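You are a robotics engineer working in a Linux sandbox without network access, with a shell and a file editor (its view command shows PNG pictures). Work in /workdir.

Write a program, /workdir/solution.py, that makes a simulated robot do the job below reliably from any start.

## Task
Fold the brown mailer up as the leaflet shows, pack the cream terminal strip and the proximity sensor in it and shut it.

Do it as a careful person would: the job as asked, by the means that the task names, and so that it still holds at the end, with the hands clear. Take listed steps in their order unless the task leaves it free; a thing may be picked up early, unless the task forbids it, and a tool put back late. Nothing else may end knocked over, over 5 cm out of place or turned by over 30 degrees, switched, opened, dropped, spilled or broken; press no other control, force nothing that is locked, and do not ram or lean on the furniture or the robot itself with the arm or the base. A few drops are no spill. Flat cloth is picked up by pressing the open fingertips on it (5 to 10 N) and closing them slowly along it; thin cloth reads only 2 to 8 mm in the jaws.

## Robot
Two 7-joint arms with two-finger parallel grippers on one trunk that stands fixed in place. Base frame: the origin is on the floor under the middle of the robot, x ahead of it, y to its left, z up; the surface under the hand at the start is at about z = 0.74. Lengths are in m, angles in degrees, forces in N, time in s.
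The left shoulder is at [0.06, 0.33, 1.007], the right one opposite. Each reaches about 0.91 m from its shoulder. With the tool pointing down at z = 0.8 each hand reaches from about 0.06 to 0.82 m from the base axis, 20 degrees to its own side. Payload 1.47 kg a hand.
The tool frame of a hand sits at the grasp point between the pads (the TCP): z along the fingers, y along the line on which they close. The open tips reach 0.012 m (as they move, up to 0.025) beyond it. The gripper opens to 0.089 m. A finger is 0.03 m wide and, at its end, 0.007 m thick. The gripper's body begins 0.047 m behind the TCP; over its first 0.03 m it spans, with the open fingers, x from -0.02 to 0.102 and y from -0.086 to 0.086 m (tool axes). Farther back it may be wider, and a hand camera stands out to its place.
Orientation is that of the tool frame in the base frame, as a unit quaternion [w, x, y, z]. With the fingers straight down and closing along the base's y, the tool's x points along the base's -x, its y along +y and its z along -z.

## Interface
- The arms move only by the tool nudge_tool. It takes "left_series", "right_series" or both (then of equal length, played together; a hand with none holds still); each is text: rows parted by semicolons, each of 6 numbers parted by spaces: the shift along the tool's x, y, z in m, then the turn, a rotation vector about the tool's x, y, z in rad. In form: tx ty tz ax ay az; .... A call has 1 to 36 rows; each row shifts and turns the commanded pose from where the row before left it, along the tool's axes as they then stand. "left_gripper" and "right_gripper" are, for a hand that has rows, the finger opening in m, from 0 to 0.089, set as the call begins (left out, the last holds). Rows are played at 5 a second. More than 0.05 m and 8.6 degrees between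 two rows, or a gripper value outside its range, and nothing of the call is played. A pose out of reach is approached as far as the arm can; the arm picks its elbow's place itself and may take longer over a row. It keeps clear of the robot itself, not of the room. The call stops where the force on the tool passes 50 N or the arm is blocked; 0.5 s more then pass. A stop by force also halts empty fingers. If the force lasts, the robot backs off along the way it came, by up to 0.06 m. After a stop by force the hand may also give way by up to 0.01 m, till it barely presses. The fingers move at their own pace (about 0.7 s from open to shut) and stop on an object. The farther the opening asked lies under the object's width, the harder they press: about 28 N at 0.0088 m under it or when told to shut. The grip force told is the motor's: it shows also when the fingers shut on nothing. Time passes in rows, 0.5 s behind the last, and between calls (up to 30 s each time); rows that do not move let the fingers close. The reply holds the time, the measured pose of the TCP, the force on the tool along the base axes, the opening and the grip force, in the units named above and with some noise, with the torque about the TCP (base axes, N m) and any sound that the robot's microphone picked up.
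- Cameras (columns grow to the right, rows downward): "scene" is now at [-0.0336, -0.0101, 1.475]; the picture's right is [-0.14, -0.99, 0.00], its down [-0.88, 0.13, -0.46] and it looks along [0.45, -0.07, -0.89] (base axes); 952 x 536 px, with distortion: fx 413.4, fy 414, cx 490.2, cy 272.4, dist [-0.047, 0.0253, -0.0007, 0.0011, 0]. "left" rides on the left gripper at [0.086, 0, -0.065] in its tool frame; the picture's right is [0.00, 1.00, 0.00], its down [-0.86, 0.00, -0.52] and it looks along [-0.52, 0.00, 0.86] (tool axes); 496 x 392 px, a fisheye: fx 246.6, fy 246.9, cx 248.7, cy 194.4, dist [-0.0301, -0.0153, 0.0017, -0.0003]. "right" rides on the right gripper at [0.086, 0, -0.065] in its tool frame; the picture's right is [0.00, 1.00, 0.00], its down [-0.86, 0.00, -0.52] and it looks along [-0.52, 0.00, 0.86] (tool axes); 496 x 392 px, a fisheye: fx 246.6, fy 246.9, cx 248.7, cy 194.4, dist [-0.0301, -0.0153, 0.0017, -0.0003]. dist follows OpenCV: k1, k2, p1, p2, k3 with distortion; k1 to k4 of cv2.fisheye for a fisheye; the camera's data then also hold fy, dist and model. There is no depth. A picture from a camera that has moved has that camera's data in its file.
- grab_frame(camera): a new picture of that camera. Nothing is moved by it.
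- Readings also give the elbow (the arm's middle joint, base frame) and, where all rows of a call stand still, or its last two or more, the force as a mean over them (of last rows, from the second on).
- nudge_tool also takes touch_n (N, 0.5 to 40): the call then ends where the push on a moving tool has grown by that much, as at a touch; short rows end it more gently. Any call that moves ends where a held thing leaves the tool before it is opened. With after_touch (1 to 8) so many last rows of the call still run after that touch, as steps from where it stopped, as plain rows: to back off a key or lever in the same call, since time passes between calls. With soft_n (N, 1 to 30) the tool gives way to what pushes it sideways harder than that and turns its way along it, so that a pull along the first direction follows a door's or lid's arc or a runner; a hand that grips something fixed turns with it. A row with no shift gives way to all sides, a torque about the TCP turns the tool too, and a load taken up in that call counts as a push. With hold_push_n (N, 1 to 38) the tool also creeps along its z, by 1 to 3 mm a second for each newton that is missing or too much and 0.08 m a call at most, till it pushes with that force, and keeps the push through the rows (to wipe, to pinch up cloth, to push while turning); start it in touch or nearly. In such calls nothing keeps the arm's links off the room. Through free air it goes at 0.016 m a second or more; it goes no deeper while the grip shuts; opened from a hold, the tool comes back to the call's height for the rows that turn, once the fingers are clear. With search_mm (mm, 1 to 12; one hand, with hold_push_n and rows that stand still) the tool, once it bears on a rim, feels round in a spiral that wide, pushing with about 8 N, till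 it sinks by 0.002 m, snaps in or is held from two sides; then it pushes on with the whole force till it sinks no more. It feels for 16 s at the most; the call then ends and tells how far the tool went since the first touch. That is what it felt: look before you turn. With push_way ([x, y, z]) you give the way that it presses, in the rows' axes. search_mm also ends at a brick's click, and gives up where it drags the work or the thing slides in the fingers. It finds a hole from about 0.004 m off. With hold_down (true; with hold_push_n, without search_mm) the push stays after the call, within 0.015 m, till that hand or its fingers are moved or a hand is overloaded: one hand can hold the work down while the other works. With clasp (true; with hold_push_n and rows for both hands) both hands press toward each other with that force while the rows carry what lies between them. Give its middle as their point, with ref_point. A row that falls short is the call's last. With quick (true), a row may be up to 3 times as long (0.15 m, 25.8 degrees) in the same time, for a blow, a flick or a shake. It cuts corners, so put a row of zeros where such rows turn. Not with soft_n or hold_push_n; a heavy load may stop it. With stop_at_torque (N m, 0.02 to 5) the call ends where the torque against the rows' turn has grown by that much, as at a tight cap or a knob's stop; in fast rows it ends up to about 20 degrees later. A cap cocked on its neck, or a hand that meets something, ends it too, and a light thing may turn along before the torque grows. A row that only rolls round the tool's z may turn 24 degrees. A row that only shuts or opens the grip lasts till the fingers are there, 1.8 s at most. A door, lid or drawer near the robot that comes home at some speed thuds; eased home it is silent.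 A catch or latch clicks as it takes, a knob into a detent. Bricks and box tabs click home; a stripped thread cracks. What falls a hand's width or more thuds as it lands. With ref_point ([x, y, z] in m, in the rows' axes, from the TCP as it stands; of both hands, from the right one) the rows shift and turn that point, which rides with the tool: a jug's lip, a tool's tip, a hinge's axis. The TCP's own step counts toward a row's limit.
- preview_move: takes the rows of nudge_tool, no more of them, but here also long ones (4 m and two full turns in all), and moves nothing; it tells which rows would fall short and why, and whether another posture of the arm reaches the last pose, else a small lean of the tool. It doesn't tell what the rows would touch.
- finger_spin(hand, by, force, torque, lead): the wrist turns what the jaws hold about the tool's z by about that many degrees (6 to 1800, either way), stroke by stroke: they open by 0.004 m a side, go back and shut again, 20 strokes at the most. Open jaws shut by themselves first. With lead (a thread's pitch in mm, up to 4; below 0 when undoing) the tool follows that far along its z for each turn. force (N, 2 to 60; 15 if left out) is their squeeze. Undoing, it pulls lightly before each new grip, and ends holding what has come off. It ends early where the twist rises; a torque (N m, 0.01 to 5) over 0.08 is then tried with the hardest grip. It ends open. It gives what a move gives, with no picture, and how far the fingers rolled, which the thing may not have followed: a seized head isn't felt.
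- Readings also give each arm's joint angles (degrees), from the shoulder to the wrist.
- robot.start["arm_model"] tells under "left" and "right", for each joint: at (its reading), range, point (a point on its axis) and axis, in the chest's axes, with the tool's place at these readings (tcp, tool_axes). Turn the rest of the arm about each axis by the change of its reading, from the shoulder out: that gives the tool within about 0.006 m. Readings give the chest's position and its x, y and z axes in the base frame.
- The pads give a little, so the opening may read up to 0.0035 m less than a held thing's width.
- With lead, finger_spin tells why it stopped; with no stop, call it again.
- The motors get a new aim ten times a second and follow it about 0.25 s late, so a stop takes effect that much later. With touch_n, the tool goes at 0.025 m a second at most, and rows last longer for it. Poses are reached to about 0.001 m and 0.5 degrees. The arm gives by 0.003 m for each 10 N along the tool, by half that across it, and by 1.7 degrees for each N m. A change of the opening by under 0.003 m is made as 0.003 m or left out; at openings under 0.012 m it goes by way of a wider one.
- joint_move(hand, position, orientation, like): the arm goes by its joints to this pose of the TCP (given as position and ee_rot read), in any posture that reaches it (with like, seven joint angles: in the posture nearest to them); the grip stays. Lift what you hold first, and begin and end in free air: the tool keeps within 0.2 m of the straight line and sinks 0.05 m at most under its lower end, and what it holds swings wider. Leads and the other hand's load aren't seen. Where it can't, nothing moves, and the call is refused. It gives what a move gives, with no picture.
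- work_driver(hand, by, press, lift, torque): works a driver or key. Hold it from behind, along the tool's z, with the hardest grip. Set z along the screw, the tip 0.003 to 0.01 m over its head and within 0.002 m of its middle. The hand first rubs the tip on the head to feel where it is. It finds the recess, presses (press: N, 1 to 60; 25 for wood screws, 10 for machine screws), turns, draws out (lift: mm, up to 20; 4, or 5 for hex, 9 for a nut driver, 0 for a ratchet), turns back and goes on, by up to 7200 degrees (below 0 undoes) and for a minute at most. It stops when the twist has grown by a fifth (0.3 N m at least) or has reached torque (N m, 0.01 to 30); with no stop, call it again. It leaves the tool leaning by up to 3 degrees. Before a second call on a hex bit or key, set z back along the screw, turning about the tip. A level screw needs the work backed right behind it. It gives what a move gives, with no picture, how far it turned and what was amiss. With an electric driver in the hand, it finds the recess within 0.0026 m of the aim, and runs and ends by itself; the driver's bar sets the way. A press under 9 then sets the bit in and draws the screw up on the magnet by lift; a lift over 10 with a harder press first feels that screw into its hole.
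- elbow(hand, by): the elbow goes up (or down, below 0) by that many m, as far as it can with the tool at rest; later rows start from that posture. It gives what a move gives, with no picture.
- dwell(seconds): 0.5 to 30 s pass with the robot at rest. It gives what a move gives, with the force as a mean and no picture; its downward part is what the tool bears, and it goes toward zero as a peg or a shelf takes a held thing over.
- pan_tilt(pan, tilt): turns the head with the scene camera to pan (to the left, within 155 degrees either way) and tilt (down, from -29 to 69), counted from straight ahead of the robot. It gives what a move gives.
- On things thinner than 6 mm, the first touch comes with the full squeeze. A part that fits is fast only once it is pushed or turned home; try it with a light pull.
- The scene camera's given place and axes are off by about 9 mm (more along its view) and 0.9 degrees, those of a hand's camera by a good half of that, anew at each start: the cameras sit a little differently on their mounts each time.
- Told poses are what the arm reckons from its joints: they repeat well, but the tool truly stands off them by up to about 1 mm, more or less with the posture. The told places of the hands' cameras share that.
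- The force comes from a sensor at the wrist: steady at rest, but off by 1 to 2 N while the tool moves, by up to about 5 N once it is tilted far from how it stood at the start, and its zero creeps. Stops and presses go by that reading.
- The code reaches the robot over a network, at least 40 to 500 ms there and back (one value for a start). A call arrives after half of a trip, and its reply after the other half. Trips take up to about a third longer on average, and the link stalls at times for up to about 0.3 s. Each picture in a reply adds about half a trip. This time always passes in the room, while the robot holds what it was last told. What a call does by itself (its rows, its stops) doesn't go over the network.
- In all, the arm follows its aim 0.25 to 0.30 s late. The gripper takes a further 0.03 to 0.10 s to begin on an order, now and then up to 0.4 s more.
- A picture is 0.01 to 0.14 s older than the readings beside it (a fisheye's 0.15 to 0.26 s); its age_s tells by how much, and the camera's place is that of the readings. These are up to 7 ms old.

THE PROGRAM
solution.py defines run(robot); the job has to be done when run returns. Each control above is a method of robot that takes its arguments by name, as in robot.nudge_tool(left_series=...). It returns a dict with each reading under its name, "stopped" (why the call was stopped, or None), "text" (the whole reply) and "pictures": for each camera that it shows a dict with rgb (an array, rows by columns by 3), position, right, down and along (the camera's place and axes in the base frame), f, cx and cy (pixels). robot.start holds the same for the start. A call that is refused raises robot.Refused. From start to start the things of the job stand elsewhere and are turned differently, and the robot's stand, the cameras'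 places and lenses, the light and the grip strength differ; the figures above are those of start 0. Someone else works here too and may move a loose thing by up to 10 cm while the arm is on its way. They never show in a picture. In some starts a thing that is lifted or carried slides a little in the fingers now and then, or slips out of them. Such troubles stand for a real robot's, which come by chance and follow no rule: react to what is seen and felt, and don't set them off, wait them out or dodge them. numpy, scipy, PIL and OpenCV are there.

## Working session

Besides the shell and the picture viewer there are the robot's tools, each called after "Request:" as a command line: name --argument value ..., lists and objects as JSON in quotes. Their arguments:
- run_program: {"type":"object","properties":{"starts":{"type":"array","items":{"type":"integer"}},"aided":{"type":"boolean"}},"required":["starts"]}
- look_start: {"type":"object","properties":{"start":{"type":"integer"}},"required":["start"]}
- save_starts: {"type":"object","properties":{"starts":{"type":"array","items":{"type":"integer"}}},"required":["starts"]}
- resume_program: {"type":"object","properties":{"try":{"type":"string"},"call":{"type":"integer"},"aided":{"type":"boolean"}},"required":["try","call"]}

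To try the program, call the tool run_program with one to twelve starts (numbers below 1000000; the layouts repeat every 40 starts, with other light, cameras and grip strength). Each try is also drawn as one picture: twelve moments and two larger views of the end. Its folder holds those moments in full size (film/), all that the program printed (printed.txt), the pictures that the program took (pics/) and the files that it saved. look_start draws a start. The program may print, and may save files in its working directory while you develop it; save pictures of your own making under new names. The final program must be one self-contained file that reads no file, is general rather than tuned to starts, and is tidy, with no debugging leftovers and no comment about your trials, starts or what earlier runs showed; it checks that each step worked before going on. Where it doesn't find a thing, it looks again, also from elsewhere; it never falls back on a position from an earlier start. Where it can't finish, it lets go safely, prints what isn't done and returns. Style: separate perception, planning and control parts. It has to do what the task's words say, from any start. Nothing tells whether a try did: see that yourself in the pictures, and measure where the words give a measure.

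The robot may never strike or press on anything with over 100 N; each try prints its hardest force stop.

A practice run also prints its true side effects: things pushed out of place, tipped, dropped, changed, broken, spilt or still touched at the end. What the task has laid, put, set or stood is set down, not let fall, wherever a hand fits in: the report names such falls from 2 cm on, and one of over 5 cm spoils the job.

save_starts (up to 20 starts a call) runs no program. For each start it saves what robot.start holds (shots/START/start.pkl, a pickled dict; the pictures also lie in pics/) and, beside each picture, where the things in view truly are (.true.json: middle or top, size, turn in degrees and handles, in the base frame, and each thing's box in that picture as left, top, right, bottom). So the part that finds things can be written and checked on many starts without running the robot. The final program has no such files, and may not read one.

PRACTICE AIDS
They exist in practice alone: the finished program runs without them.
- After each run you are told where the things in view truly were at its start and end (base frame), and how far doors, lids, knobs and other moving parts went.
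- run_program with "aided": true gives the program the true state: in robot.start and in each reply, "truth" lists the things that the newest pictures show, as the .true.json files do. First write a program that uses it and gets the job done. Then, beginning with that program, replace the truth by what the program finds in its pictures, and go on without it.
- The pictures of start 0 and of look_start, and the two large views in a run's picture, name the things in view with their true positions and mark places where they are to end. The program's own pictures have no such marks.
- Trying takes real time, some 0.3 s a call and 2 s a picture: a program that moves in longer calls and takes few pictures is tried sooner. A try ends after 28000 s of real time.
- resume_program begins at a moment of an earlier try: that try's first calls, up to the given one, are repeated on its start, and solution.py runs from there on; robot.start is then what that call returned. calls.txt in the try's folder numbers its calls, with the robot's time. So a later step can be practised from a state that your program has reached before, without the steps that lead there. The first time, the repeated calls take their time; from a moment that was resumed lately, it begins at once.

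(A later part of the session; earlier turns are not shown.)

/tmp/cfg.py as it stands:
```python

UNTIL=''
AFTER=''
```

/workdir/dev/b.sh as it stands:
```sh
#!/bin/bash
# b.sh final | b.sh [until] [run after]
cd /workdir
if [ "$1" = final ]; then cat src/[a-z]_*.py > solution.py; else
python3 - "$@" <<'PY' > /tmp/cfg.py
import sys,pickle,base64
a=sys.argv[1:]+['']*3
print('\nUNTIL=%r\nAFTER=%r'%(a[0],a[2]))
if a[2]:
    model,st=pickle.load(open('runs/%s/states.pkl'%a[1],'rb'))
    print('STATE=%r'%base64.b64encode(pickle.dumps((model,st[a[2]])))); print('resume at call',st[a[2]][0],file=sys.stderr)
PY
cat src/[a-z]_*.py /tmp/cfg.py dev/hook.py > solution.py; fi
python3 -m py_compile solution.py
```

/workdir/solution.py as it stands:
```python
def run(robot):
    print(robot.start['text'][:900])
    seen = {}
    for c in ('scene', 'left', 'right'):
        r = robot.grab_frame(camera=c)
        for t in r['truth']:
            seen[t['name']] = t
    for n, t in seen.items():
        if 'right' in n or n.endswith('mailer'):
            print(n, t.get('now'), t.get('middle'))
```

Request:
resume_program --try "075_start257" --call 207 --aided true

```text
start 257: the program ran to its end; ended at 537 s after 3 calls; force stops 0; side effects: spares box front is still touched; spares box right inner is still touched; picture: runs/077_start257/film.png
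truly, at the start (base frame, m): brown mailer middle [0.355, -0.159, 0.741], turned -109.0 degrees; cream terminal strip middle [0.367, 0.198, 0.748], turned 135.0 degrees; brown mailer inside top [0.359, -0.16, 0.743], turned -109.0 degrees; proximity sensor middle [0.37, -0.475, 0.752], turned -118.0 degrees; brown mailer left wall top middle [0.407, -0.007, 0.741], turned to 0.0 degrees (shut 90.0, open 0.0); brown mailer left inner wall middle [0.418, 0.025, 0.741], turned to 0.0 degrees (shut 90.0, open 0.0); brown mailer left back ear middle [0.474, -0.078, 0.741], turned to 0.0 degrees (shut 90.0, open 0.0); brown mailer left outer wall middle [0.395, -0.04, 0.741], turned to -0.0 degrees (shut 90.0, open 0.0); brown mailer left lid wing middle [0.554, -0.116, 0.741], turned to 0.0 degrees (shut 90.0, open 0.0); brown mailer left front ear middle [0.31, -0.022, 0.741], turned to -0.0 degrees (shut 90.0, open 0.0); brown mailer back wall middle [0.438, -0.187, 0.741], turned to -0.0 degrees (shut 90.0, open 0.0); brown mailer lid middle [0.52, -0.215, 0.741], turned to -0.0 degrees (shut 90.0, open 0.0); brown mailer front wall middle [0.272, -0.13, 0.741], turned to 0.0 degrees (shut 90.0, open 0.0); mailer leaflet middle [0.776, -0.08, 0.873], turned -91.0 degrees; brown mailer tuck flap middle [0.598, -0.242, 0.741], turned to -0.0 degrees (shut 90.0, open 0.0); brown mailer right back ear middle [0.399, -0.295, 0.741], turned to 0.0 degrees (shut 90.0, open 0.0)
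truly, at the end (base frame, m): brown mailer middle [0.429, -0.073, 0.748], turned -84.0 degrees; cream terminal strip middle [0.367, 0.198, 0.748], turned 135.0 degrees; brown mailer inside top [0.433, -0.072, 0.749], turned -84.0 degrees; proximity sensor middle [0.37, -0.475, 0.752], turned -118.0 degrees; brown mailer front wall middle [0.373, -0.08, 0.779], turned to 89.5 degrees (shut 90.0, open 0.0); brown mailer right inner wall middle [0.449, -0.257, 0.769], turned to 19.0 degrees (shut 90.0, open 0.0); brown mailer left wall top middle [0.42, 0.015, 0.813], turned to 87.4 degrees (shut 90.0, open 0.0); brown mailer left inner wall middle [0.42, 0.012, 0.782], turned to 92.0 degrees (shut 90.0, open 0.0); brown mailer left outer wall middle [0.419, 0.019, 0.781], turned to 89.6 degrees (shut 90.0, open 0.0); brown mailer right wall top middle [0.446, -0.231, 0.746], turned to 24.7 degrees (shut 90.0, open 0.0); brown mailer right outer wall middle [0.442, -0.197, 0.745], turned to 0.6 degrees (shut 90.0, open 0.0); brown mailer back wall middle [0.486, -0.067, 0.779], turned to 89.0 degrees (shut 90.0, open 0.0); brown mailer lid middle [0.488, -0.069, 0.865], turned to 0.7 degrees (shut 90.0, open 0.0); brown mailer right front ear middle [0.408, -0.169, 0.776], turned to 84.7 degrees (shut 90.0, open 0.0); brown mailer right back ear middle [0.471, -0.163, 0.776], turned to 80.7 degrees (shut 90.0, open 0.0); brown mailer left lid wing middle [0.476, 0.035, 0.868], turned to 0.3 degrees (shut 90.0, open 0.0)
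truly, parts that move: brown mailer left wall top turns from 90 (shut) to 0 (open) degrees: 0 at the start, 0 to 99 on the way, 87.4 at the end; brown mailer left inner wall turns from 90 (shut) to 0 (open) degrees: 0 at the start, 0 to 109.7 on the way, 92 at the end; brown mailer left back ear turns from 90 (shut) to 0 (open) degrees: 0 at the start, -4.1 to 135.1 on the way, 89.5 at the end; brown mailer left outer wall turns from 90 (shut) to 0 (open) degrees: -0 at the start, -0 to 90.4 on the way, 89.6 at the end; brown mailer left lid wing turns from 90 (shut) to 0 (open) degrees: 0 at the start, 0 to 0.3 on the way, 0.3 at the end; brown mailer left front ear turns from 90 (shut) to 0 (open) degrees: -0 at the start, -12.4 to 144.1 on the way, 89.5 at the end; brown mailer back wall turns from 90 (shut) to 0 (open) degrees: -0 at the start, -0 to 137.4 on the way, 89 at the end; brown mailer lid turns from 90 (shut) to 0 (open) degrees: -0 at the start, -0 to 5.8 on the way, 0.7 at the end
time_s: 536.3
left_position: [0.3681, -0.041, 0.8052]
left_ee_rot: [0.205, 0.643, 0.715, -0.181]
left_wrist_force: [-0.8, 3.8, -2.8]
left_wrist_torque: [0.42, 0.14, 0.04]
left_opening: 0.0032
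left_finger_force: 25.4
left_joint angles: [-70.3, -24.0, 117.2, 137.4, 91.9, 35.8, 68.8]
left_elbow: [0.056, 0.1809, 1.265]
right_position: [0.4455, -0.3004, 0.8049]
right_ee_rot: [0.059, -0.002, 0.886, 0.461]
right_wrist_force: [1.1, -3.9, 1.1]
right_wrist_torque: [0.04, -0.01, 0.07]
right_opening: 0.0
right_finger_force: 22.1
right_joint angles: [-69.2, 23.7, 48.7, 139.2, 47.6, 52.0, 119.8]
right_elbow: [0.1499, -0.456, 1.2611]
right joints allow a turn about the tool's z of: [60.0, -360.0]
chest position: [0.0001, -0.0, 1.007]
chest axes: [[1.0, 0.0, 0.0], [0.0, 1.0, 0.0], [0.0, 0.0, 1.0]]
head pan, tilt: [0.0, 58.1]
brown mailer None None
brown mailer right inner wall 19.0 None
brown mailer right wall top 24.7 None
brown mailer right outer wall 0.6 None
brown mailer right front ear 84.7 None
brown mailer right back ear 80.7 None
```

```bash
cd /workdir; dev/b.sh final; cmp solution.py dev/final_v4.py && echo same; ls runs | sed 's/.*start//' | sort -n | uniq | tr '\n' ' '
```

```text
same
0 5 6 8 13 16 20 25 30 41 42 43 44 45 47 49 50 51 52 54 55 57 58 59 61 62 63 64 66 67 68 69 71 72 73 74 75 76 77 78 79 120 123 126 129 132 135 137 141 144 147 151 158 161 162 164 165 167 168 170 171 173 176 189 191 200 203 205 206 211 214 216 218 219 220 222 223 225 226 228 230 231 232 233 234 235 236 237 239 241 242 244 247 248 249 250 252 253 255 257 261 
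```

Request:
run_program --starts '[264,267,269,275,276,278,285,286,291,296,300,303]' --aided false

```text
start 264: the program ran to its end; ended at 952 s after 377 calls; force stops 0; side effects: none; picture: runs/078_start264/film.png
truly, at the start (base frame, m): brown mailer middle [0.457, -0.058, 0.741], turned -94.0 degrees; cream terminal strip middle [0.472, 0.262, 0.748], turned 145.0 degrees; brown mailer inside top [0.461, -0.058, 0.743], turned -94.0 degrees; proximity sensor middle [0.471, -0.385, 0.752], turned -98.0 degrees; brown mailer left inner wall middle [0.471, 0.136, 0.741], turned to 0.0 degrees (shut 90.0, open 0.0); brown mailer left wall top middle [0.469, 0.101, 0.741], turned to 0.0 degrees (shut 90.0, open 0.0); brown mailer left outer wall middle [0.466, 0.067, 0.741], turned to -0.0 degrees (shut 90.0, open 0.0); brown mailer left front ear middle [0.379, 0.063, 0.741], turned to -0.0 degrees (shut 90.0, open 0.0); brown mailer left back ear middle [0.552, 0.05, 0.741], turned to 0.0 degrees (shut 90.0, open 0.0); brown mailer right inner wall middle [0.443, -0.252, 0.741], turned to 0.0 degrees (shut 90.0, open 0.0); brown mailer right wall top middle [0.445, -0.217, 0.741], turned to 0.0 degrees (shut 90.0, open 0.0); brown mailer right front ear middle [0.362, -0.166, 0.741], turned to -0.0 degrees (shut 90.0, open 0.0); brown mailer right outer wall middle [0.448, -0.183, 0.741], turned to -0.0 degrees (shut 90.0, open 0.0); brown mailer front wall middle [0.37, -0.051, 0.741], turned to 0.0 degrees (shut 90.0, open 0.0); brown mailer left lid wing middle [0.639, 0.034, 0.741], turned to 0.0 degrees (shut 90.0, open 0.0); brown mailer back wall middle [0.545, -0.065, 0.741], turned to -0.0 degrees (shut 90.0, open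 0.0)
truly, at the end (base frame, m): brown mailer middle [0.465, -0.03, 0.741], turned -83.0 degrees; brown mailer right wall top middle [0.476, -0.12, 0.805], turned to 89.5 degrees (shut 90.0, open 0.0); brown mailer left wall top middle [0.454, 0.059, 0.805], turned to 84.6 degrees (shut 90.0, open 0.0); grey t-shirt middle [0.657, 0.417, 0.784], its own corners (two of the hem, then the upper outer ends) [[0.666, 0.323, 0.744], [0.638, 0.428, 0.742], [0.786, 0.337, 0.752], [0.597, 0.348, 0.741]], the middle of its top edge [0.689, 0.528, 0.744], 12% lying open; brown mailer right outer wall middle [0.476, -0.123, 0.773], turned to 89.6 degrees (shut 90.0, open 0.0); brown mailer left outer wall middle [0.454, 0.062, 0.773], turned to 89.6 degrees (shut 90.0, open 0.0); brown mailer right inner wall middle [0.476, -0.116, 0.774], turned to 89.8 degrees (shut 90.0, open 0.0); brown mailer left inner wall middle [0.455, 0.055, 0.774], turned to 94.8 degrees (shut 90.0, open 0.0); brown mailer left lid wing middle [0.457, 0.046, 0.78], turned to 103.2 degrees (shut 90.0, open 0.0); yellow cloth middle [0.616, -0.529, 0.757], its own corners [[0.717, -0.504, 0.748], [0.697, -0.584, 0.741], [0.564, -0.565, 0.741], [0.567, -0.429, 0.741]], 29% lying open; brown mailer lid middle [0.466, -0.03, 0.802], turned to 91.4 degrees (shut 90.0, open 0.0); brown mailer front wall middle [0.409, -0.037, 0.773], turned to 89.4 degrees (shut 90.0, open 0.0)
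truly, parts that move: brown mailer left inner wall turns from 90 (shut) to 0 (open) degrees: 0 at the start, 0 to 108.3 on the way, 94.8 at the end; brown mailer left wall top turns from 90 (shut) to 0 (open) degrees: 0 at the start, 0 to 99.2 on the way, 84.6 at the end; brown mailer left outer wall turns from 90 (shut) to 0 (open) degrees: -0 at the start, -0 to 90.4 on the way, 89.6 at the end; brown mailer left front ear turns from 90 (shut) to 0 (open) degrees: -0 at the start, -12.5 to 148.8 on the way, 89.5 at the end; brown mailer left back ear turns from 90 (shut) to 0 (open) degrees: 0 at the start, -4.5 to 133.6 on the way, 89.5 at the end; brown mailer right inner wall turns from 90 (shut) to 0 (open) degrees: 0 at the start, 0 to 109 on the way, 89.8 at the end; brown mailer right wall top turns from 90 (shut) to 0 (open) degrees: 0 at the start, 0 to 99.5 on the way, 89.5 at the end; brown mailer right front ear turns from 90 (shut) to 0 (open) degrees: -0 at the start, -12.5 to 139.6 on the way, 89.5 at the end
The mailer is folded, packed and shut.

start 267: the program ran to its end; ended at 1111 s after 371 calls; force stops 0; side effects: none; picture: runs/078_start267/film.png
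truly, at the start (base frame, m): brown mailer middle [0.365, -0.102, 0.741], turned -85.0 degrees; cream terminal strip middle [0.339, 0.267, 0.748], turned 107.0 degrees; brown mailer inside top [0.368, -0.102, 0.743], turned -85.0 degrees; proximity sensor middle [0.337, -0.42, 0.752], turned -66.0 degrees; brown mailer left outer wall middle [0.354, 0.022, 0.741], turned to -0.0 degrees (shut 90.0, open 0.0); brown mailer left wall top middle [0.35, 0.057, 0.741], turned to 0.0 degrees (shut 90.0, open 0.0); brown mailer left back ear middle [0.441, 0.02, 0.741], turned to 0.0 degrees (shut 90.0, open 0.0); brown mailer left inner wall middle [0.347, 0.091, 0.741], turned to 0.0 degrees (shut 90.0, open 0.0); brown mailer left front ear middle [0.268, 0.004, 0.741], turned to -0.0 degrees (shut 90.0, open 0.0); brown mailer back wall middle [0.452, -0.095, 0.741], turned to -0.0 degrees (shut 90.0, open 0.0); brown mailer left lid wing middle [0.529, 0.018, 0.741], turned to 0.0 degrees (shut 90.0, open 0.0); brown mailer right inner wall middle [0.382, -0.296, 0.741], turned to 0.0 degrees (shut 90.0, open 0.0); brown mailer right wall top middle [0.379, -0.262, 0.741], turned to 0.0 degrees (shut 90.0, open 0.0); brown mailer right outer wall middle [0.376, -0.227, 0.741], turned to -0.0 degrees (shut 90.0, open 0.0); brown mailer right back ear middle [0.461, -0.209, 0.741], turned to 0.0 degrees (shut 90.0, open 0.0); brown mailer front wall middle [0.277, -0.11, 0.741], turned to 0.0 degrees (shut 90.0, open 0.0)
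truly, at the end (base frame, m): grey t-shirt middle [0.557, 0.417, 0.784], its own corners (two of the hem, then the upper outer ends) [[0.566, 0.323, 0.744], [0.538, 0.428, 0.742], [0.686, 0.337, 0.752], [0.497, 0.348, 0.741]], the middle of its top edge [0.589, 0.528, 0.744], 12% lying open; yellow cloth middle [0.516, -0.529, 0.757], its own corners [[0.617, -0.504, 0.748], [0.597, -0.584, 0.741], [0.464, -0.565, 0.741], [0.467, -0.429, 0.741]], 29% lying open; brown mailer left wall top middle [0.414, 0.077, 0.805], turned to 89.7 degrees (shut 90.0, open 0.0); brown mailer right wall top middle [0.427, -0.103, 0.805], turned to 87.2 degrees (shut 90.0, open 0.0); brown mailer left outer wall middle [0.414, 0.081, 0.773], turned to 89.6 degrees (shut 90.0, open 0.0); brown mailer right outer wall middle [0.428, -0.106, 0.773], turned to 89.6 degrees (shut 90.0, open 0.0); brown mailer left inner wall middle [0.415, 0.074, 0.774], turned to 89.7 degrees (shut 90.0, open 0.0); brown mailer right inner wall middle [0.427, -0.099, 0.774], turned to 92.2 degrees (shut 90.0, open 0.0); brown mailer lid middle [0.421, -0.013, 0.802], turned to 91.5 degrees (shut 90.0, open 0.0)
truly, parts that move: brown mailer left outer wall turns from 90 (shut) to 0 (open) degrees: -0 at the start, -0 to 90.4 on the way, 89.6 at the end; brown mailer left wall top turns from 90 (shut) to 0 (open) degrees: 0 at the start, 0 to 98.6 on the way, 89.7 at the end; brown mailer left back ear turns from 90 (shut) to 0 (open) degrees: 0 at the start, -4.2 to 133.3 on the way, 89.5 at the end; brown mailer left inner wall turns from 90 (shut) to 0 (open) degrees: 0 at the start, 0 to 102.5 on the way, 89.7 at the end; brown mailer left front ear turns from 90 (shut) to 0 (open) degrees: -0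 at the start, -12.8 to 141 on the way, 89.5 at the end; brown mailer back wall turns from 90 (shut) to 0 (open) degrees: -0 at the start, -0 to 137.5 on the way, 90.9 at the end; brown mailer left lid wing turns from 90 (shut) to 0 (open) degrees: 0 at the start, -8 to 172 on the way, 103.2 at the end; brown mailer right inner wall turns from 90 (shut) to 0 (open) degrees: 0 at the start, 0 to 107.5 on the way, 92.2 at the end
The mailer is folded, packed and shut.

start 269: the program ran to its end; ended at 955 s after 372 calls; force stops 0; side effects: none; picture: runs/078_start269/film.png
truly, at the start (base frame, m): brown mailer middle [0.575, -0.038, 0.741], turned -97.0 degrees; cream terminal strip middle [0.591, 0.305, 0.748], turned -43.0 degrees; brown mailer inside top [0.579, -0.038, 0.743], turned -97.0 degrees; proximity sensor middle [0.59, -0.335, 0.752], turned -76.0 degrees; brown mailer right front ear middle [0.475, -0.141, 0.741], turned to -0.0 degrees (shut 90.0, open 0.0); brown mailer right wall top middle [0.555, -0.196, 0.741], turned to 0.0 degrees (shut 90.0, open 0.0); brown mailer right outer wall middle [0.56, -0.162, 0.741], turned to -0.0 degrees (shut 90.0, open 0.0); brown mailer right inner wall middle [0.551, -0.23, 0.741], turned to 0.0 degrees (shut 90.0, open 0.0); brown mailer front wall middle [0.488, -0.027, 0.741], turned to 0.0 degrees (shut 90.0, open 0.0); folded grey t-shirt middle [0.653, 0.731, 0.769], turned -89.0 degrees; folded grey t-shirt middle [0.659, 0.738, 0.75], turned -91.0 degrees; brown mailer right back ear middle [0.647, -0.163, 0.741], turned to 0.0 degrees (shut 90.0, open 0.0); brown mailer back wall middle [0.663, -0.049, 0.741], turned to -0.0 degrees (shut 90.0, open 0.0); brown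 mailer left front ear middle [0.504, 0.087, 0.741], turned to -0.0 degrees (shut 90.0, open 0.0); brown mailer left outer wall middle [0.591, 0.086, 0.741], turned to -0.0 degrees (shut 90.0, open 0.0); brown mailer right lid wing middle [0.735, -0.164, 0.741], turned to 0.0 degrees (shut 90.0, open 0.0)
truly, at the end (base frame, m): brown mailer left wall top middle [0.496, 0.09, 0.805], turned to 81.4 degrees (shut 90.0, open 0.0); brown mailer right wall top middle [0.521, -0.089, 0.805], turned to 87.2 degrees (shut 90.0, open 0.0); brown mailer left outer wall middle [0.496, 0.093, 0.773], turned to 89.6 degrees (shut 90.0, open 0.0); brown mailer left inner wall middle [0.497, 0.086, 0.775], turned to 97.8 degrees (shut 90.0, open 0.0); brown mailer right outer wall middle [0.522, -0.092, 0.773], turned to 89.6 degrees (shut 90.0, open 0.0); brown mailer right inner wall middle [0.521, -0.085, 0.774], turned to 92.2 degrees (shut 90.0, open 0.0); brown mailer lid middle [0.509, 0.0, 0.802], turned to 91.5 degrees (shut 90.0, open 0.0); brown mailer front wall middle [0.453, -0.008, 0.773], turned to 89.4 degrees (shut 90.0, open 0.0)
truly, parts that move: brown mailer right front ear turns from 90 (shut) to 0 (open) degrees: -0 at the start, -12.1 to 144.4 on the way, 89.5 at the end; brown mailer right wall top turns from 90 (shut) to 0 (open) degrees: 0 at the start, 0 to 98.9 on the way, 87.2 at the end; brown mailer right outer wall turns from 90 (shut) to 0 (open) degrees: -0 at the start, -0 to 90.4 on the way, 89.6 at the end; brown mailer right inner wall turns from 90 (shut) to 0 (open) degrees: 0 at the start, 0 to 106.9 on the way, 92.2 at the end; brown mailer front wall turns from 90 (shut) to 0 (open) degrees: 0 at the start, 0 to 142.2 on the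 way, 89.4 at the end; brown mailer right back ear turns from 90 (shut) to 0 (open) degrees: 0 at the start, -4.9 to 134.9 on the way, 89.5 at the end; brown mailer back wall turns from 90 (shut) to 0 (open) degrees: -0 at the start, -0 to 137.9 on the way, 91 at the end; brown mailer left front ear turns from 90 (shut) to 0 (open) degrees: -0 at the start, -12.1 to 142 on the way, 89.5 at the end
The mailer is folded, packed and shut.

start 275: the program ran to its end; ended at 909 s after 370 calls; force stops 0; side effects: none; picture: runs/078_start275/film.png
truly, at the start (base frame, m): brown mailer middle [0.315, -0.008, 0.741], turned -104.0 degrees; cream terminal strip middle [0.346, 0.333, 0.748], turned -9.0 degrees; brown mailer inside top [0.319, -0.009, 0.743], turned -104.0 degrees; proximity sensor middle [0.384, -0.321, 0.752], turned -86.0 degrees; brown mailer right lid wing middle [0.458, -0.153, 0.741], turned to 0.0 degrees (shut 90.0, open 0.0); brown mailer right back ear middle [0.37, -0.14, 0.741], turned to 0.0 degrees (shut 90.0, open 0.0); brown mailer lid middle [0.484, -0.051, 0.741], turned to -0.0 degrees (shut 90.0, open 0.0); brown mailer back wall middle [0.4, -0.029, 0.741], turned to -0.0 degrees (shut 90.0, open 0.0); brown mailer right outer wall middle [0.284, -0.129, 0.741], turned to -0.0 degrees (shut 90.0, open 0.0); brown mailer right wall top middle [0.275, -0.163, 0.741], turned to 0.0 degrees (shut 90.0, open 0.0); brown mailer tuck flap middle [0.564, -0.071, 0.741], turned to -0.0 degrees (shut 90.0, open 0.0); brown mailer right inner wall middle [0.267, -0.196, 0.741], turned to 0.0 degrees (shut 90.0, open 0.0); brown mailer left inner wall middle [0.363, 0.18, 0.741], turned to 0.0 degrees (shut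 90.0, open 0.0); brown mailer left wall top middle [0.354, 0.147, 0.741], turned to 0.0 degrees (shut 90.0, open 0.0); brown mailer left outer wall middle [0.345, 0.113, 0.741], turned to -0.0 degrees (shut 90.0, open 0.0); brown mailer left back ear middle [0.427, 0.082, 0.741], turned to 0.0 degrees (shut 90.0, open 0.0)
truly, at the end (base frame, m): grey t-shirt middle [0.557, 0.467, 0.784], its own corners (two of the hem, then the upper outer ends) [[0.566, 0.373, 0.744], [0.538, 0.478, 0.742], [0.686, 0.387, 0.752], [0.497, 0.398, 0.741]], the middle of its top edge [0.589, 0.578, 0.744], 12% lying open; brown mailer left wall top middle [0.406, 0.164, 0.805], turned to 82.1 degrees (shut 90.0, open 0.0); brown mailer right wall top middle [0.435, -0.014, 0.805], turned to 87.8 degrees (shut 90.0, open 0.0); yellow cloth middle [0.516, -0.479, 0.757], its own corners [[0.617, -0.454, 0.748], [0.596, -0.534, 0.741], [0.464, -0.515, 0.741], [0.467, -0.379, 0.741]], 29% lying open; brown mailer left outer wall middle [0.405, 0.167, 0.773], turned to 89.6 degrees (shut 90.0, open 0.0); brown mailer right outer wall middle [0.436, -0.017, 0.773], turned to 89.6 degrees (shut 90.0, open 0.0); brown mailer left inner wall middle [0.406, 0.16, 0.774], turned to 97.2 degrees (shut 90.0, open 0.0); brown mailer right inner wall middle [0.434, -0.01, 0.774], turned to 91.5 degrees (shut 90.0, open 0.0); folded grey t-shirt middle [0.403, 0.731, 0.769], turned -89.0 degrees; brown mailer lid middle [0.421, 0.075, 0.802], turned to 91.5 degrees (shut 90.0, open 0.0); folded grey t-shirt middle [0.409, 0.738, 0.75], turned -91.0 degrees; brown mailer front wall middle [0.364, 0.066, 0.773], turned to 89.4 degrees (shut 90.0, open 0.0)
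truly, parts that move: brown mailer right lid wing turns from 90 (shut) to 0 (open) degrees: 0 at the start, 0 to 172 on the way, 103.2 at the end; brown mailer right back ear turns from 90 (shut) to 0 (open) degrees: 0 at the start, -4.6 to 131.6 on the way, 89.5 at the end; brown mailer lid turns from 90 (shut) to 0 (open) degrees: -0 at the start, -1.5 to 91.5 on the way, 91.5 at the end; brown mailer back wall turns from 90 (shut) to 0 (open) degrees: -0 at the start, -0 to 137.8 on the way, 91 at the end; brown mailer right outer wall turns from 90 (shut) to 0 (open) degrees: -0 at the start, -0 to 90.4 on the way, 89.6 at the end; brown mailer right wall top turns from 90 (shut) to 0 (open) degrees: 0 at the start, 0 to 98.8 on the way, 87.8 at the end; brown mailer tuck flap turns from 90 (shut) to 0 (open) degrees: -0 at the start, -0.7 to 121.4 on the way, 88.1 at the end; brown mailer right inner wall turns from 90 (shut) to 0 (open) degrees: 0 at the start, 0 to 109.6 on the way, 91.5 at the end
The mailer is folded, packed and shut.

start 276: the program ran to its end; ended at 912 s after 372 calls; force stops 0; side effects: none; picture: runs/078_start276/film.png
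truly, at the start (base frame, m): brown mailer middle [0.381, -0.082, 0.741], turned -62.0 degrees; cream terminal strip middle [0.401, 0.236, 0.748], turned -1.0 degrees; brown mailer inside top [0.385, -0.08, 0.743], turned -62.0 degrees; proximity sensor middle [0.41, -0.392, 0.752], turned -65.0 degrees; brown mailer left lid wing middle [0.485, 0.094, 0.741], turned to 0.0 degrees (shut 90.0, open 0.0); brown mailer left back ear middle [0.403, 0.06, 0.741], turned to 0.0 degrees (shut 90.0, open 0.0); brown mailer lid middle [0.535, 0.001, 0.741], turned to -0.0 degrees (shut 90.0, open 0.0); brown mailer back wall middle [0.459, -0.04, 0.741], turned to -0.0 degrees (shut 90.0, open 0.0); brown mailer left outer wall middle [0.322, 0.028, 0.741], turned to -0.0 degrees (shut 90.0, open 0.0); brown mailer tuck flap middle [0.607, 0.041, 0.741], turned to -0.0 degrees (shut 90.0, open 0.0); brown mailer left wall top middle [0.305, 0.059, 0.741], turned to 0.0 degrees (shut 90.0, open 0.0); brown mailer left inner wall middle [0.289, 0.089, 0.741], turned to 0.0 degrees (shut 90.0, open 0.0); brown mailer right lid wing middle [0.585, -0.091, 0.741], turned to 0.0 degrees (shut 90.0, open 0.0); brown mailer right back ear middle [0.512, -0.142, 0.741], turned to 0.0 degrees (shut 90.0, open 0.0); brown mailer right front ear middle [0.36, -0.224, 0.741], turned to -0.0 degrees (shut 90.0, open 0.0); brown mailer right wall top middle [0.458, -0.222, 0.741], turned to 0.0 degrees (shut 90.0, open 0.0)
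truly, at the end (base frame, m): brown mailer middle [0.451, -0.032, 0.741], turned -82.0 degrees; grey t-shirt middle [0.607, 0.417, 0.784], its own corners (two of the hem, then the upper outer ends) [[0.616, 0.323, 0.744], [0.588, 0.428, 0.742], [0.736, 0.337, 0.752], [0.547, 0.348, 0.741]], the middle of its top edge [0.639, 0.528, 0.744], 12% lying open; brown mailer left wall top middle [0.439, 0.057, 0.805], turned to 84.5 degrees (shut 90.0, open 0.0); brown mailer right wall top middle [0.464, -0.121, 0.805], turned to 82.8 degrees (shut 90.0, open 0.0); yellow cloth middle [0.566, -0.529, 0.757], its own corners [[0.667, -0.504, 0.748], [0.647, -0.584, 0.741], [0.514, -0.565, 0.741], [0.517, -0.429, 0.741]], 29% lying open; brown mailer left outer wall middle [0.438, 0.06, 0.773], turned to 89.6 degrees (shut 90.0, open 0.0); brown mailer right outer wall middle [0.464, -0.125, 0.773], turned to 89.6 degrees (shut 90.0, open 0.0); brown mailer left inner wall middle [0.439, 0.053, 0.774], turned to 94.8 degrees (shut 90.0, open 0.0); brown mailer right inner wall middle [0.463, -0.118, 0.774], turned to 96.5 degrees (shut 90.0, open 0.0); brown mailer lid middle [0.452, -0.032, 0.802], turned to 91.4 degrees (shut 90.0, open 0.0); brown mailer front wall middle [0.395, -0.04, 0.773], turned to 89.4 degrees (shut 90.0, open 0.0)
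truly, parts that move: brown mailer left lid wing turns from 90 (shut) to 0 (open) degrees: 0 at the start, 0 to 172 on the way, 103.2 at the end; brown mailer left back ear turns from 90 (shut) to 0 (open) degrees: 0 at the start, -4.9 to 131.6 on the way, 89.5 at the end; brown mailer lid turns from 90 (shut) to 0 (open) degrees: -0 at the start, -1.5 to 91.4 on the way, 91.4 at the end; brown mailer back wall turns from 90 (shut) to 0 (open) degrees: -0 at the start, -0 to 138 on the way, 91 at the end; brown mailer left outer wall turns from 90 (shut) to 0 (open) degrees: -0 at the start, -0 to 90.4 on the way, 89.6 at the end; brown mailer tuck flap turns from 90 (shut) to 0 (open) degrees: -0 at the start, -0 to 122.2 on the way, 88.2 at the end; brown mailer left wall top turns from 90 (shut) to 0 (open) degrees: 0 at the start, 0 to 99.2 on the way, 84.5 at the end; brown mailer left inner wall turns from 90 (shut) to 0 (open) degrees: 0 at the start, 0 to 110.1 on the way, 94.8 at the end
The mailer is folded, packed and shut.

start 278: the program ran to its end; ended at 979 s after 395 calls; force stops 0; side effects: none; picture: runs/078_start278/film.png
truly, at the start (base frame, m): brown mailer middle [0.418, -0.062, 0.741], turned -79.0 degrees; cream terminal strip middle [0.459, 0.267, 0.748], turned -127.0 degrees; brown mailer inside top [0.422, -0.061, 0.743], turned -79.0 degrees; proximity sensor middle [0.451, -0.356, 0.752], turned -77.0 degrees; brown mailer left back ear middle [0.481, 0.068, 0.741], turned to 0.0 degrees (shut 90.0, open 0.0); brown mailer left wall top middle [0.388, 0.095, 0.741], turned to 0.0 degrees (shut 90.0, open 0.0); brown mailer left outer wall middle [0.394, 0.061, 0.741], turned to -0.0 degrees (shut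 90.0, open 0.0); brown mailer left inner wall middle [0.381, 0.129, 0.741], turned to 0.0 degrees (shut 90.0, open 0.0); brown mailer left lid wing middle [0.57, 0.075, 0.741], turned to 0.0 degrees (shut 90.0, open 0.0); brown mailer back wall middle [0.504, -0.045, 0.741], turned to -0.0 degrees (shut 90.0, open 0.0); brown mailer left front ear middle [0.311, 0.035, 0.741], turned to -0.0 degrees (shut 90.0, open 0.0); brown mailer lid middle [0.589, -0.029, 0.741], turned to -0.0 degrees (shut 90.0, open 0.0); brown mailer right inner wall middle [0.455, -0.252, 0.741], turned to 0.0 degrees (shut 90.0, open 0.0); brown mailer right front ear middle [0.354, -0.191, 0.741], turned to -0.0 degrees (shut 90.0, open 0.0); brown mailer right wall top middle [0.448, -0.219, 0.741], turned to 0.0 degrees (shut 90.0, open 0.0); brown mailer right outer wall middle [0.441, -0.184, 0.741], turned to -0.0 degrees (shut 90.0, open 0.0)
truly, at the end (base frame, m): brown mailer left wall top middle [0.447, 0.074, 0.805], turned to 87.4 degrees (shut 90.0, open 0.0); brown mailer right wall top middle [0.464, -0.106, 0.805], turned to 85.5 degrees (shut 90.0, open 0.0); brown mailer left outer wall middle [0.446, 0.077, 0.773], turned to 89.6 degrees (shut 90.0, open 0.0); yellow cloth middle [0.616, -0.479, 0.757], its own corners [[0.717, -0.454, 0.748], [0.696, -0.534, 0.741], [0.564, -0.515, 0.741], [0.567, -0.379, 0.741]], 29% lying open; brown mailer left inner wall middle [0.447, 0.07, 0.774], turned to 92.0 degrees (shut 90.0, open 0.0); brown mailer right outer wall middle [0.464, -0.109, 0.773], turned to 89.6 degrees (shut 90.0, open 0.0); grey t-shirt middle [0.657, 0.467, 0.784], its own corners (two of the hem, then the upper outer ends) [[0.666, 0.373, 0.744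], [0.638, 0.478, 0.742], [0.786, 0.387, 0.752], [0.597, 0.398, 0.741]], the middle of its top edge [0.689, 0.578, 0.744], 12% lying open; brown mailer right inner wall middle [0.464, -0.102, 0.774], turned to 93.9 degrees (shut 90.0, open 0.0); brown mailer lid middle [0.456, -0.016, 0.802], turned to 91.4 degrees (shut 90.0, open 0.0); brown mailer front wall middle [0.399, -0.021, 0.773], turned to 89.4 degrees (shut 90.0, open 0.0)
truly, parts that move: brown mailer left back ear turns from 90 (shut) to 0 (open) degrees: 0 at the start, -3.1 to 133 on the way, 89.5 at the end; brown mailer left wall top turns from 90 (shut) to 0 (open) degrees: 0 at the start, 0 to 99.1 on the way, 87.4 at the end; brown mailer left outer wall turns from 90 (shut) to 0 (open) degrees: -0 at the start, -0 to 90.4 on the way, 89.6 at the end; brown mailer left inner wall turns from 90 (shut) to 0 (open) degrees: 0 at the start, 0 to 108.8 on the way, 92 at the end; brown mailer left lid wing turns from 90 (shut) to 0 (open) degrees: 0 at the start, 0 to 172 on the way, 103.2 at the end; brown mailer back wall turns from 90 (shut) to 0 (open) degrees: -0 at the start, -0 to 136.8 on the way, 91 at the end; brown mailer left front ear turns from 90 (shut) to 0 (open) degrees: -0 at the start, -12.7 to 146.9 on the way, 89.5 at the end; brown mailer lid turns from 90 (shut) to 0 (open) degrees: -0 at the start, -1.5 to 91.4 on the way, 91.4 at the end
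The mailer is folded, packed and shut.

start 285: the program ran to its end; ended at 1055 s after 399 calls; force stops 0; side effects: none; picture: runs/078_start285/film.png
truly, at the start (base frame, m): brown mailer middle [0.374, -0.154, 0.741], turned -83.0 degrees; cream terminal strip middle [0.373, 0.235, 0.748], turned 81.0 degrees; brown mailer inside top [0.378, -0.154, 0.743], turned -83.0 degrees; proximity sensor middle [0.35, -0.442, 0.752], turned -86.0 degrees; brown mailer left back ear middle [0.446, -0.03, 0.741], turned to 0.0 degrees (shut 90.0, open 0.0); brown mailer left lid wing middle [0.535, -0.029, 0.741], turned to 0.0 degrees (shut 90.0, open 0.0); brown mailer left inner wall middle [0.351, 0.039, 0.741], turned to 0.0 degrees (shut 90.0, open 0.0); brown mailer left wall top middle [0.355, 0.005, 0.741], turned to 0.0 degrees (shut 90.0, open 0.0); brown mailer left outer wall middle [0.359, -0.03, 0.741], turned to -0.0 degrees (shut 90.0, open 0.0); brown mailer back wall middle [0.461, -0.144, 0.741], turned to -0.0 degrees (shut 90.0, open 0.0); brown mailer lid middle [0.547, -0.134, 0.741], turned to -0.0 degrees (shut 90.0, open 0.0); brown mailer left front ear middle [0.274, -0.05, 0.741], turned to -0.0 degrees (shut 90.0, open 0.0); brown mailer tuck flap middle [0.629, -0.124, 0.741], turned to -0.0 degrees (shut 90.0, open 0.0); brown mailer front wall middle [0.287, -0.164, 0.741], turned to 0.0 degrees (shut 90.0, open 0.0); mailer leaflet middle [0.787, -0.085, 0.873], turned -92.0 degrees; brown mailer right lid wing middle [0.56, -0.238, 0.741], turned to 0.0 degrees (shut 90.0, open 0.0)
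truly, at the end (base frame, m): grey t-shirt middle [0.557, 0.367, 0.784], its own corners (two of the hem, then the upper outer ends) [[0.566, 0.273, 0.744], [0.538, 0.377, 0.742], [0.686, 0.286, 0.752], [0.498, 0.298, 0.741]], the middle of its top edge [0.59, 0.477, 0.744], 12% lying open; brown mailer left wall top middle [0.432, 0.044, 0.805], turned to 87.6 degrees (shut 90.0, open 0.0); brown mailer right wall top middle [0.443, -0.136, 0.805], turned to 86.2 degrees (shut 90.0, open 0.0); yellow cloth middle [0.516, -0.58, 0.757], its own corners [[0.617, -0.554, 0.748], [0.596, -0.635, 0.741], [0.464, -0.615, 0.741], [0.467, -0.479, 0.741]], 29% lying open; brown mailer left outer wall middle [0.431, 0.048, 0.773], turned to 89.6 degrees (shut 90.0, open 0.0); brown mailer right outer wall middle [0.443, -0.139, 0.773], turned to 89.6 degrees (shut 90.0, open 0.0); brown mailer left inner wall middle [0.432, 0.041, 0.774], turned to 91.7 degrees (shut 90.0, open 0.0); brown mailer right inner wall middle [0.443, -0.132, 0.774], turned to 93.1 degrees (shut 90.0, open 0.0); brown mailer lid middle [0.438, -0.046, 0.802], turned to 91.4 degrees (shut 90.0, open 0.0); folded grey t-shirt middle [0.404, 0.631, 0.769], turned -89.0 degrees; brown mailer front wall middle [0.381, -0.049, 0.773], turned to 89.4 degrees (shut 90.0, open 0.0)
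truly, parts that move: brown mailer left back ear turns from 90 (shut) to 0 (open) degrees: 0 at the start, -3.8 to 134.8 on the way, 89.5 at the end; brown mailer left lid wing turns from 90 (shut) to 0 (open) degrees: 0 at the start, 0 to 172 on the way, 103.2 at the end; brown mailer left inner wall turns from 90 (shut) to 0 (open) degrees: 0 at the start, 0 to 109.6 on the way, 91.7 at the end; brown mailer left wall top turns from 90 (shut) to 0 (open) degrees: 0 at the start, 0 to 99.1 on the way, 87.6 at the end; brown mailer left outer wall turns from 90 (shut) to 0 (open) degrees: -0 at the start, -0 to 90.4 on the way, 89.6 at the end; brown mailer back wall turns from 90 (shut) to 0 (open) degrees: -0 at the start, -0 to 137.2 on the way, 91 at the end; brown mailer lid turns from 90 (shut) to 0 (open) degrees: -0 at the start, -1.5 to 91.4 on the way, 91.4 at the end; brown mailer left front ear turns from 90 (shut) to 0 (open) degrees: -0 at the start, -12.3 to 147.5 on the way, 89.5 at the end
The mailer is folded, packed and shut.

start 286: the program ran to its end; ended at 963 s after 397 calls; force stops 0; side effects: none; picture: runs/078_start286/film.png
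truly, at the start (base frame, m): brown mailer middle [0.385, -0.051, 0.741], turned -93.0 degrees; cream terminal strip middle [0.385, 0.306, 0.748], turned -76.0 degrees; brown mailer inside top [0.389, -0.051, 0.743], turned -93.0 degrees; proximity sensor middle [0.378, -0.373, 0.752], turned -107.0 degrees; brown mailer left inner wall middle [0.394, 0.143, 0.741], turned to 0.0 degrees (shut 90.0, open 0.0); brown mailer left wall top middle [0.392, 0.109, 0.741], turned to 0.0 degrees (shut 90.0, open 0.0); brown mailer left outer wall middle [0.391, 0.074, 0.741], turned to -0.0 degrees (shut 90.0, open 0.0); brown mailer left back ear middle [0.477, 0.06, 0.741], turned to 0.0 degrees (shut 90.0, open 0.0); brown mailer left front ear middle [0.304, 0.068, 0.741], turned to -0.0 degrees (shut 90.0, open 0.0); brown mailer right inner wall middle [0.376, -0.245, 0.741], turned to 0.0 degrees (shut 90.0, open 0.0); brown mailer left lid wing middle [0.564, 0.046, 0.741], turned to 0.0 degrees (shut 90.0, open 0.0); brown mailer right back ear middle [0.466, -0.17, 0.741], turned to 0.0 degrees (shut 90.0, open 0.0); brown mailer right wall top middle [0.378, -0.211, 0.741], turned to 0.0 degrees (shut 90.0, open 0.0); brown mailer right outer wall middle [0.379, -0.176, 0.741], turned to -0.0 degrees (shut 90.0, open 0.0); brown mailer right lid wing middle [0.555, -0.164, 0.741], turned to 0.0 degrees (shut 90.0, open 0.0); brown mailer back wall middle [0.473, -0.055, 0.741], turned to -0.0 degrees (shut 90.0, open 0.0)
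truly, at the end (base frame, m): grey t-shirt middle [0.557, 0.417, 0.784], its own corners (two of the hem, then the upper outer ends) [[0.566, 0.323, 0.744], [0.538, 0.428, 0.742], [0.686, 0.337, 0.752], [0.497, 0.348, 0.741]], the middle of its top edge [0.589, 0.528, 0.744], 12% lying open; brown mailer left wall top middle [0.419, 0.111, 0.805], turned to 86.6 degrees (shut 90.0, open 0.0); brown mailer right wall top middle [0.438, -0.069, 0.805], turned to 84.3 degrees (shut 90.0, open 0.0); yellow cloth middle [0.516, -0.529, 0.757], its own corners [[0.617, -0.504, 0.748], [0.597, -0.584, 0.741], [0.464, -0.565, 0.741], [0.467, -0.429, 0.741]], 29% lying open; brown mailer left outer wall middle [0.419, 0.114, 0.773], turned to 89.6 degrees (shut 90.0, open 0.0); brown mailer left inner wall middle [0.419, 0.107, 0.774], turned to 92.8 degrees (shut 90.0, open 0.0); brown mailer left lid wing middle [0.422, 0.097, 0.78], turned to 103.2 degrees (shut 90.0, open 0.0); brown mailer right outer wall middle [0.438, -0.072, 0.773], turned to 89.6 degrees (shut 90.0, open 0.0); brown mailer right inner wall middle [0.437, -0.065, 0.774], turned to 95.0 degrees (shut 90.0, open 0.0); folded grey t-shirt middle [0.403, 0.681, 0.769], turned -89.0 degrees; brown mailer lid middle [0.429, 0.021, 0.802], turned to 91.4 degrees (shut 90.0, open 0.0); folded grey t-shirt middle [0.409, 0.688, 0.75], turned -91.0 degrees; mailer leaflet middle [0.759, -0.173, 0.873], turned -96.0 degrees; brown mailer back wall middle [0.484, 0.027, 0.773], turned to 91.0 degrees (shut 90.0, open 0.0)
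truly, parts that move: brown mailer left inner wall turns from 90 (shut) to 0 (open) degrees: 0 at the start, 0 to 109 on the way, 92.8 at the end; brown mailer left wall top turns from 90 (shut) to 0 (open) degrees: 0 at the start, 0 to 99.3 on the way, 86.6 at the end; brown mailer left outer wall turns from 90 (shut) to 0 (open) degrees: -0 at the start, -0 to 90.4 on the way, 89.6 at the end; brown mailer left back ear turns from 90 (shut) to 0 (open) degrees: 0 at the start, -4.7 to 136.8 on the way, 89.5 at the end; brown mailer left front ear turns from 90 (shut) to 0 (open) degrees: -0 at the start, -11.5 to 140.7 on the way, 89.5 at the end; brown mailer right inner wall turns from 90 (shut) to 0 (open) degrees: 0 at the start, 0 to 107.2 on the way, 95 at the end; brown mailer left lid wing turns from 90 (shut) to 0 (open) degrees: 0 at the start, -6.6 to 172 on the way, 103.2 at the end; brown mailer right back ear turns from 90 (shut) to 0 (open) degrees: 0 at the start, -4.7 to 134.5 on the way, 89.5 at the end
The mailer is folded, packed and shut.

start 291: the program ran to its end; ended at 948 s after 375 calls; force stops 0; side effects: none; picture: runs/078_start291/film.png
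truly, at the start (base frame, m): brown mailer middle [0.305, 0.019, 0.741], turned -95.0 degrees; cream terminal strip middle [0.341, 0.329, 0.748], turned 51.0 degrees; brown mailer inside top [0.309, 0.018, 0.743], turned -95.0 degrees; proximity sensor middle [0.355, -0.285, 0.752], turned -76.0 degrees; brown mailer right lid wing middle [0.47, -0.101, 0.741], turned to 0.0 degrees (shut 90.0, open 0.0); brown mailer right back ear middle [0.382, -0.103, 0.741], turned to 0.0 degrees (shut 90.0, open 0.0); brown mailer lid middle [0.479, 0.004, 0.741], turned to -0.0 degrees (shut 90.0, open 0.0); brown mailer back wall middle [0.393, 0.011, 0.741], turned to -0.0 degrees (shut 90.0, open 0.0); brown mailer right outer wall middle [0.295, -0.106, 0.741], turned to -0.0 degrees (shut 90.0, open 0.0); brown mailer right wall top middle [0.292, -0.14, 0.741], turned to 0.0 degrees (shut 90.0, open 0.0); brown mailer tuck flap middle [0.562, -0.003, 0.741], turned to -0.0 degrees (shut 90.0, open 0.0); brown mailer right inner wall middle [0.289, -0.175, 0.741], turned to 0.0 degrees (shut 90.0, open 0.0); brown mailer left inner wall middle [0.322, 0.212, 0.741], turned to 0.0 degrees (shut 90.0, open 0.0); brown mailer left wall top middle [0.319, 0.178, 0.741], turned to 0.0 degrees (shut 90.0, open 0.0); brown mailer left back ear middle [0.402, 0.126, 0.741], turned to 0.0 degrees (shut 90.0, open 0.0); brown mailer left outer wall middle [0.316, 0.143, 0.741], turned to -0.0 degrees (shut 90.0, open 0.0)
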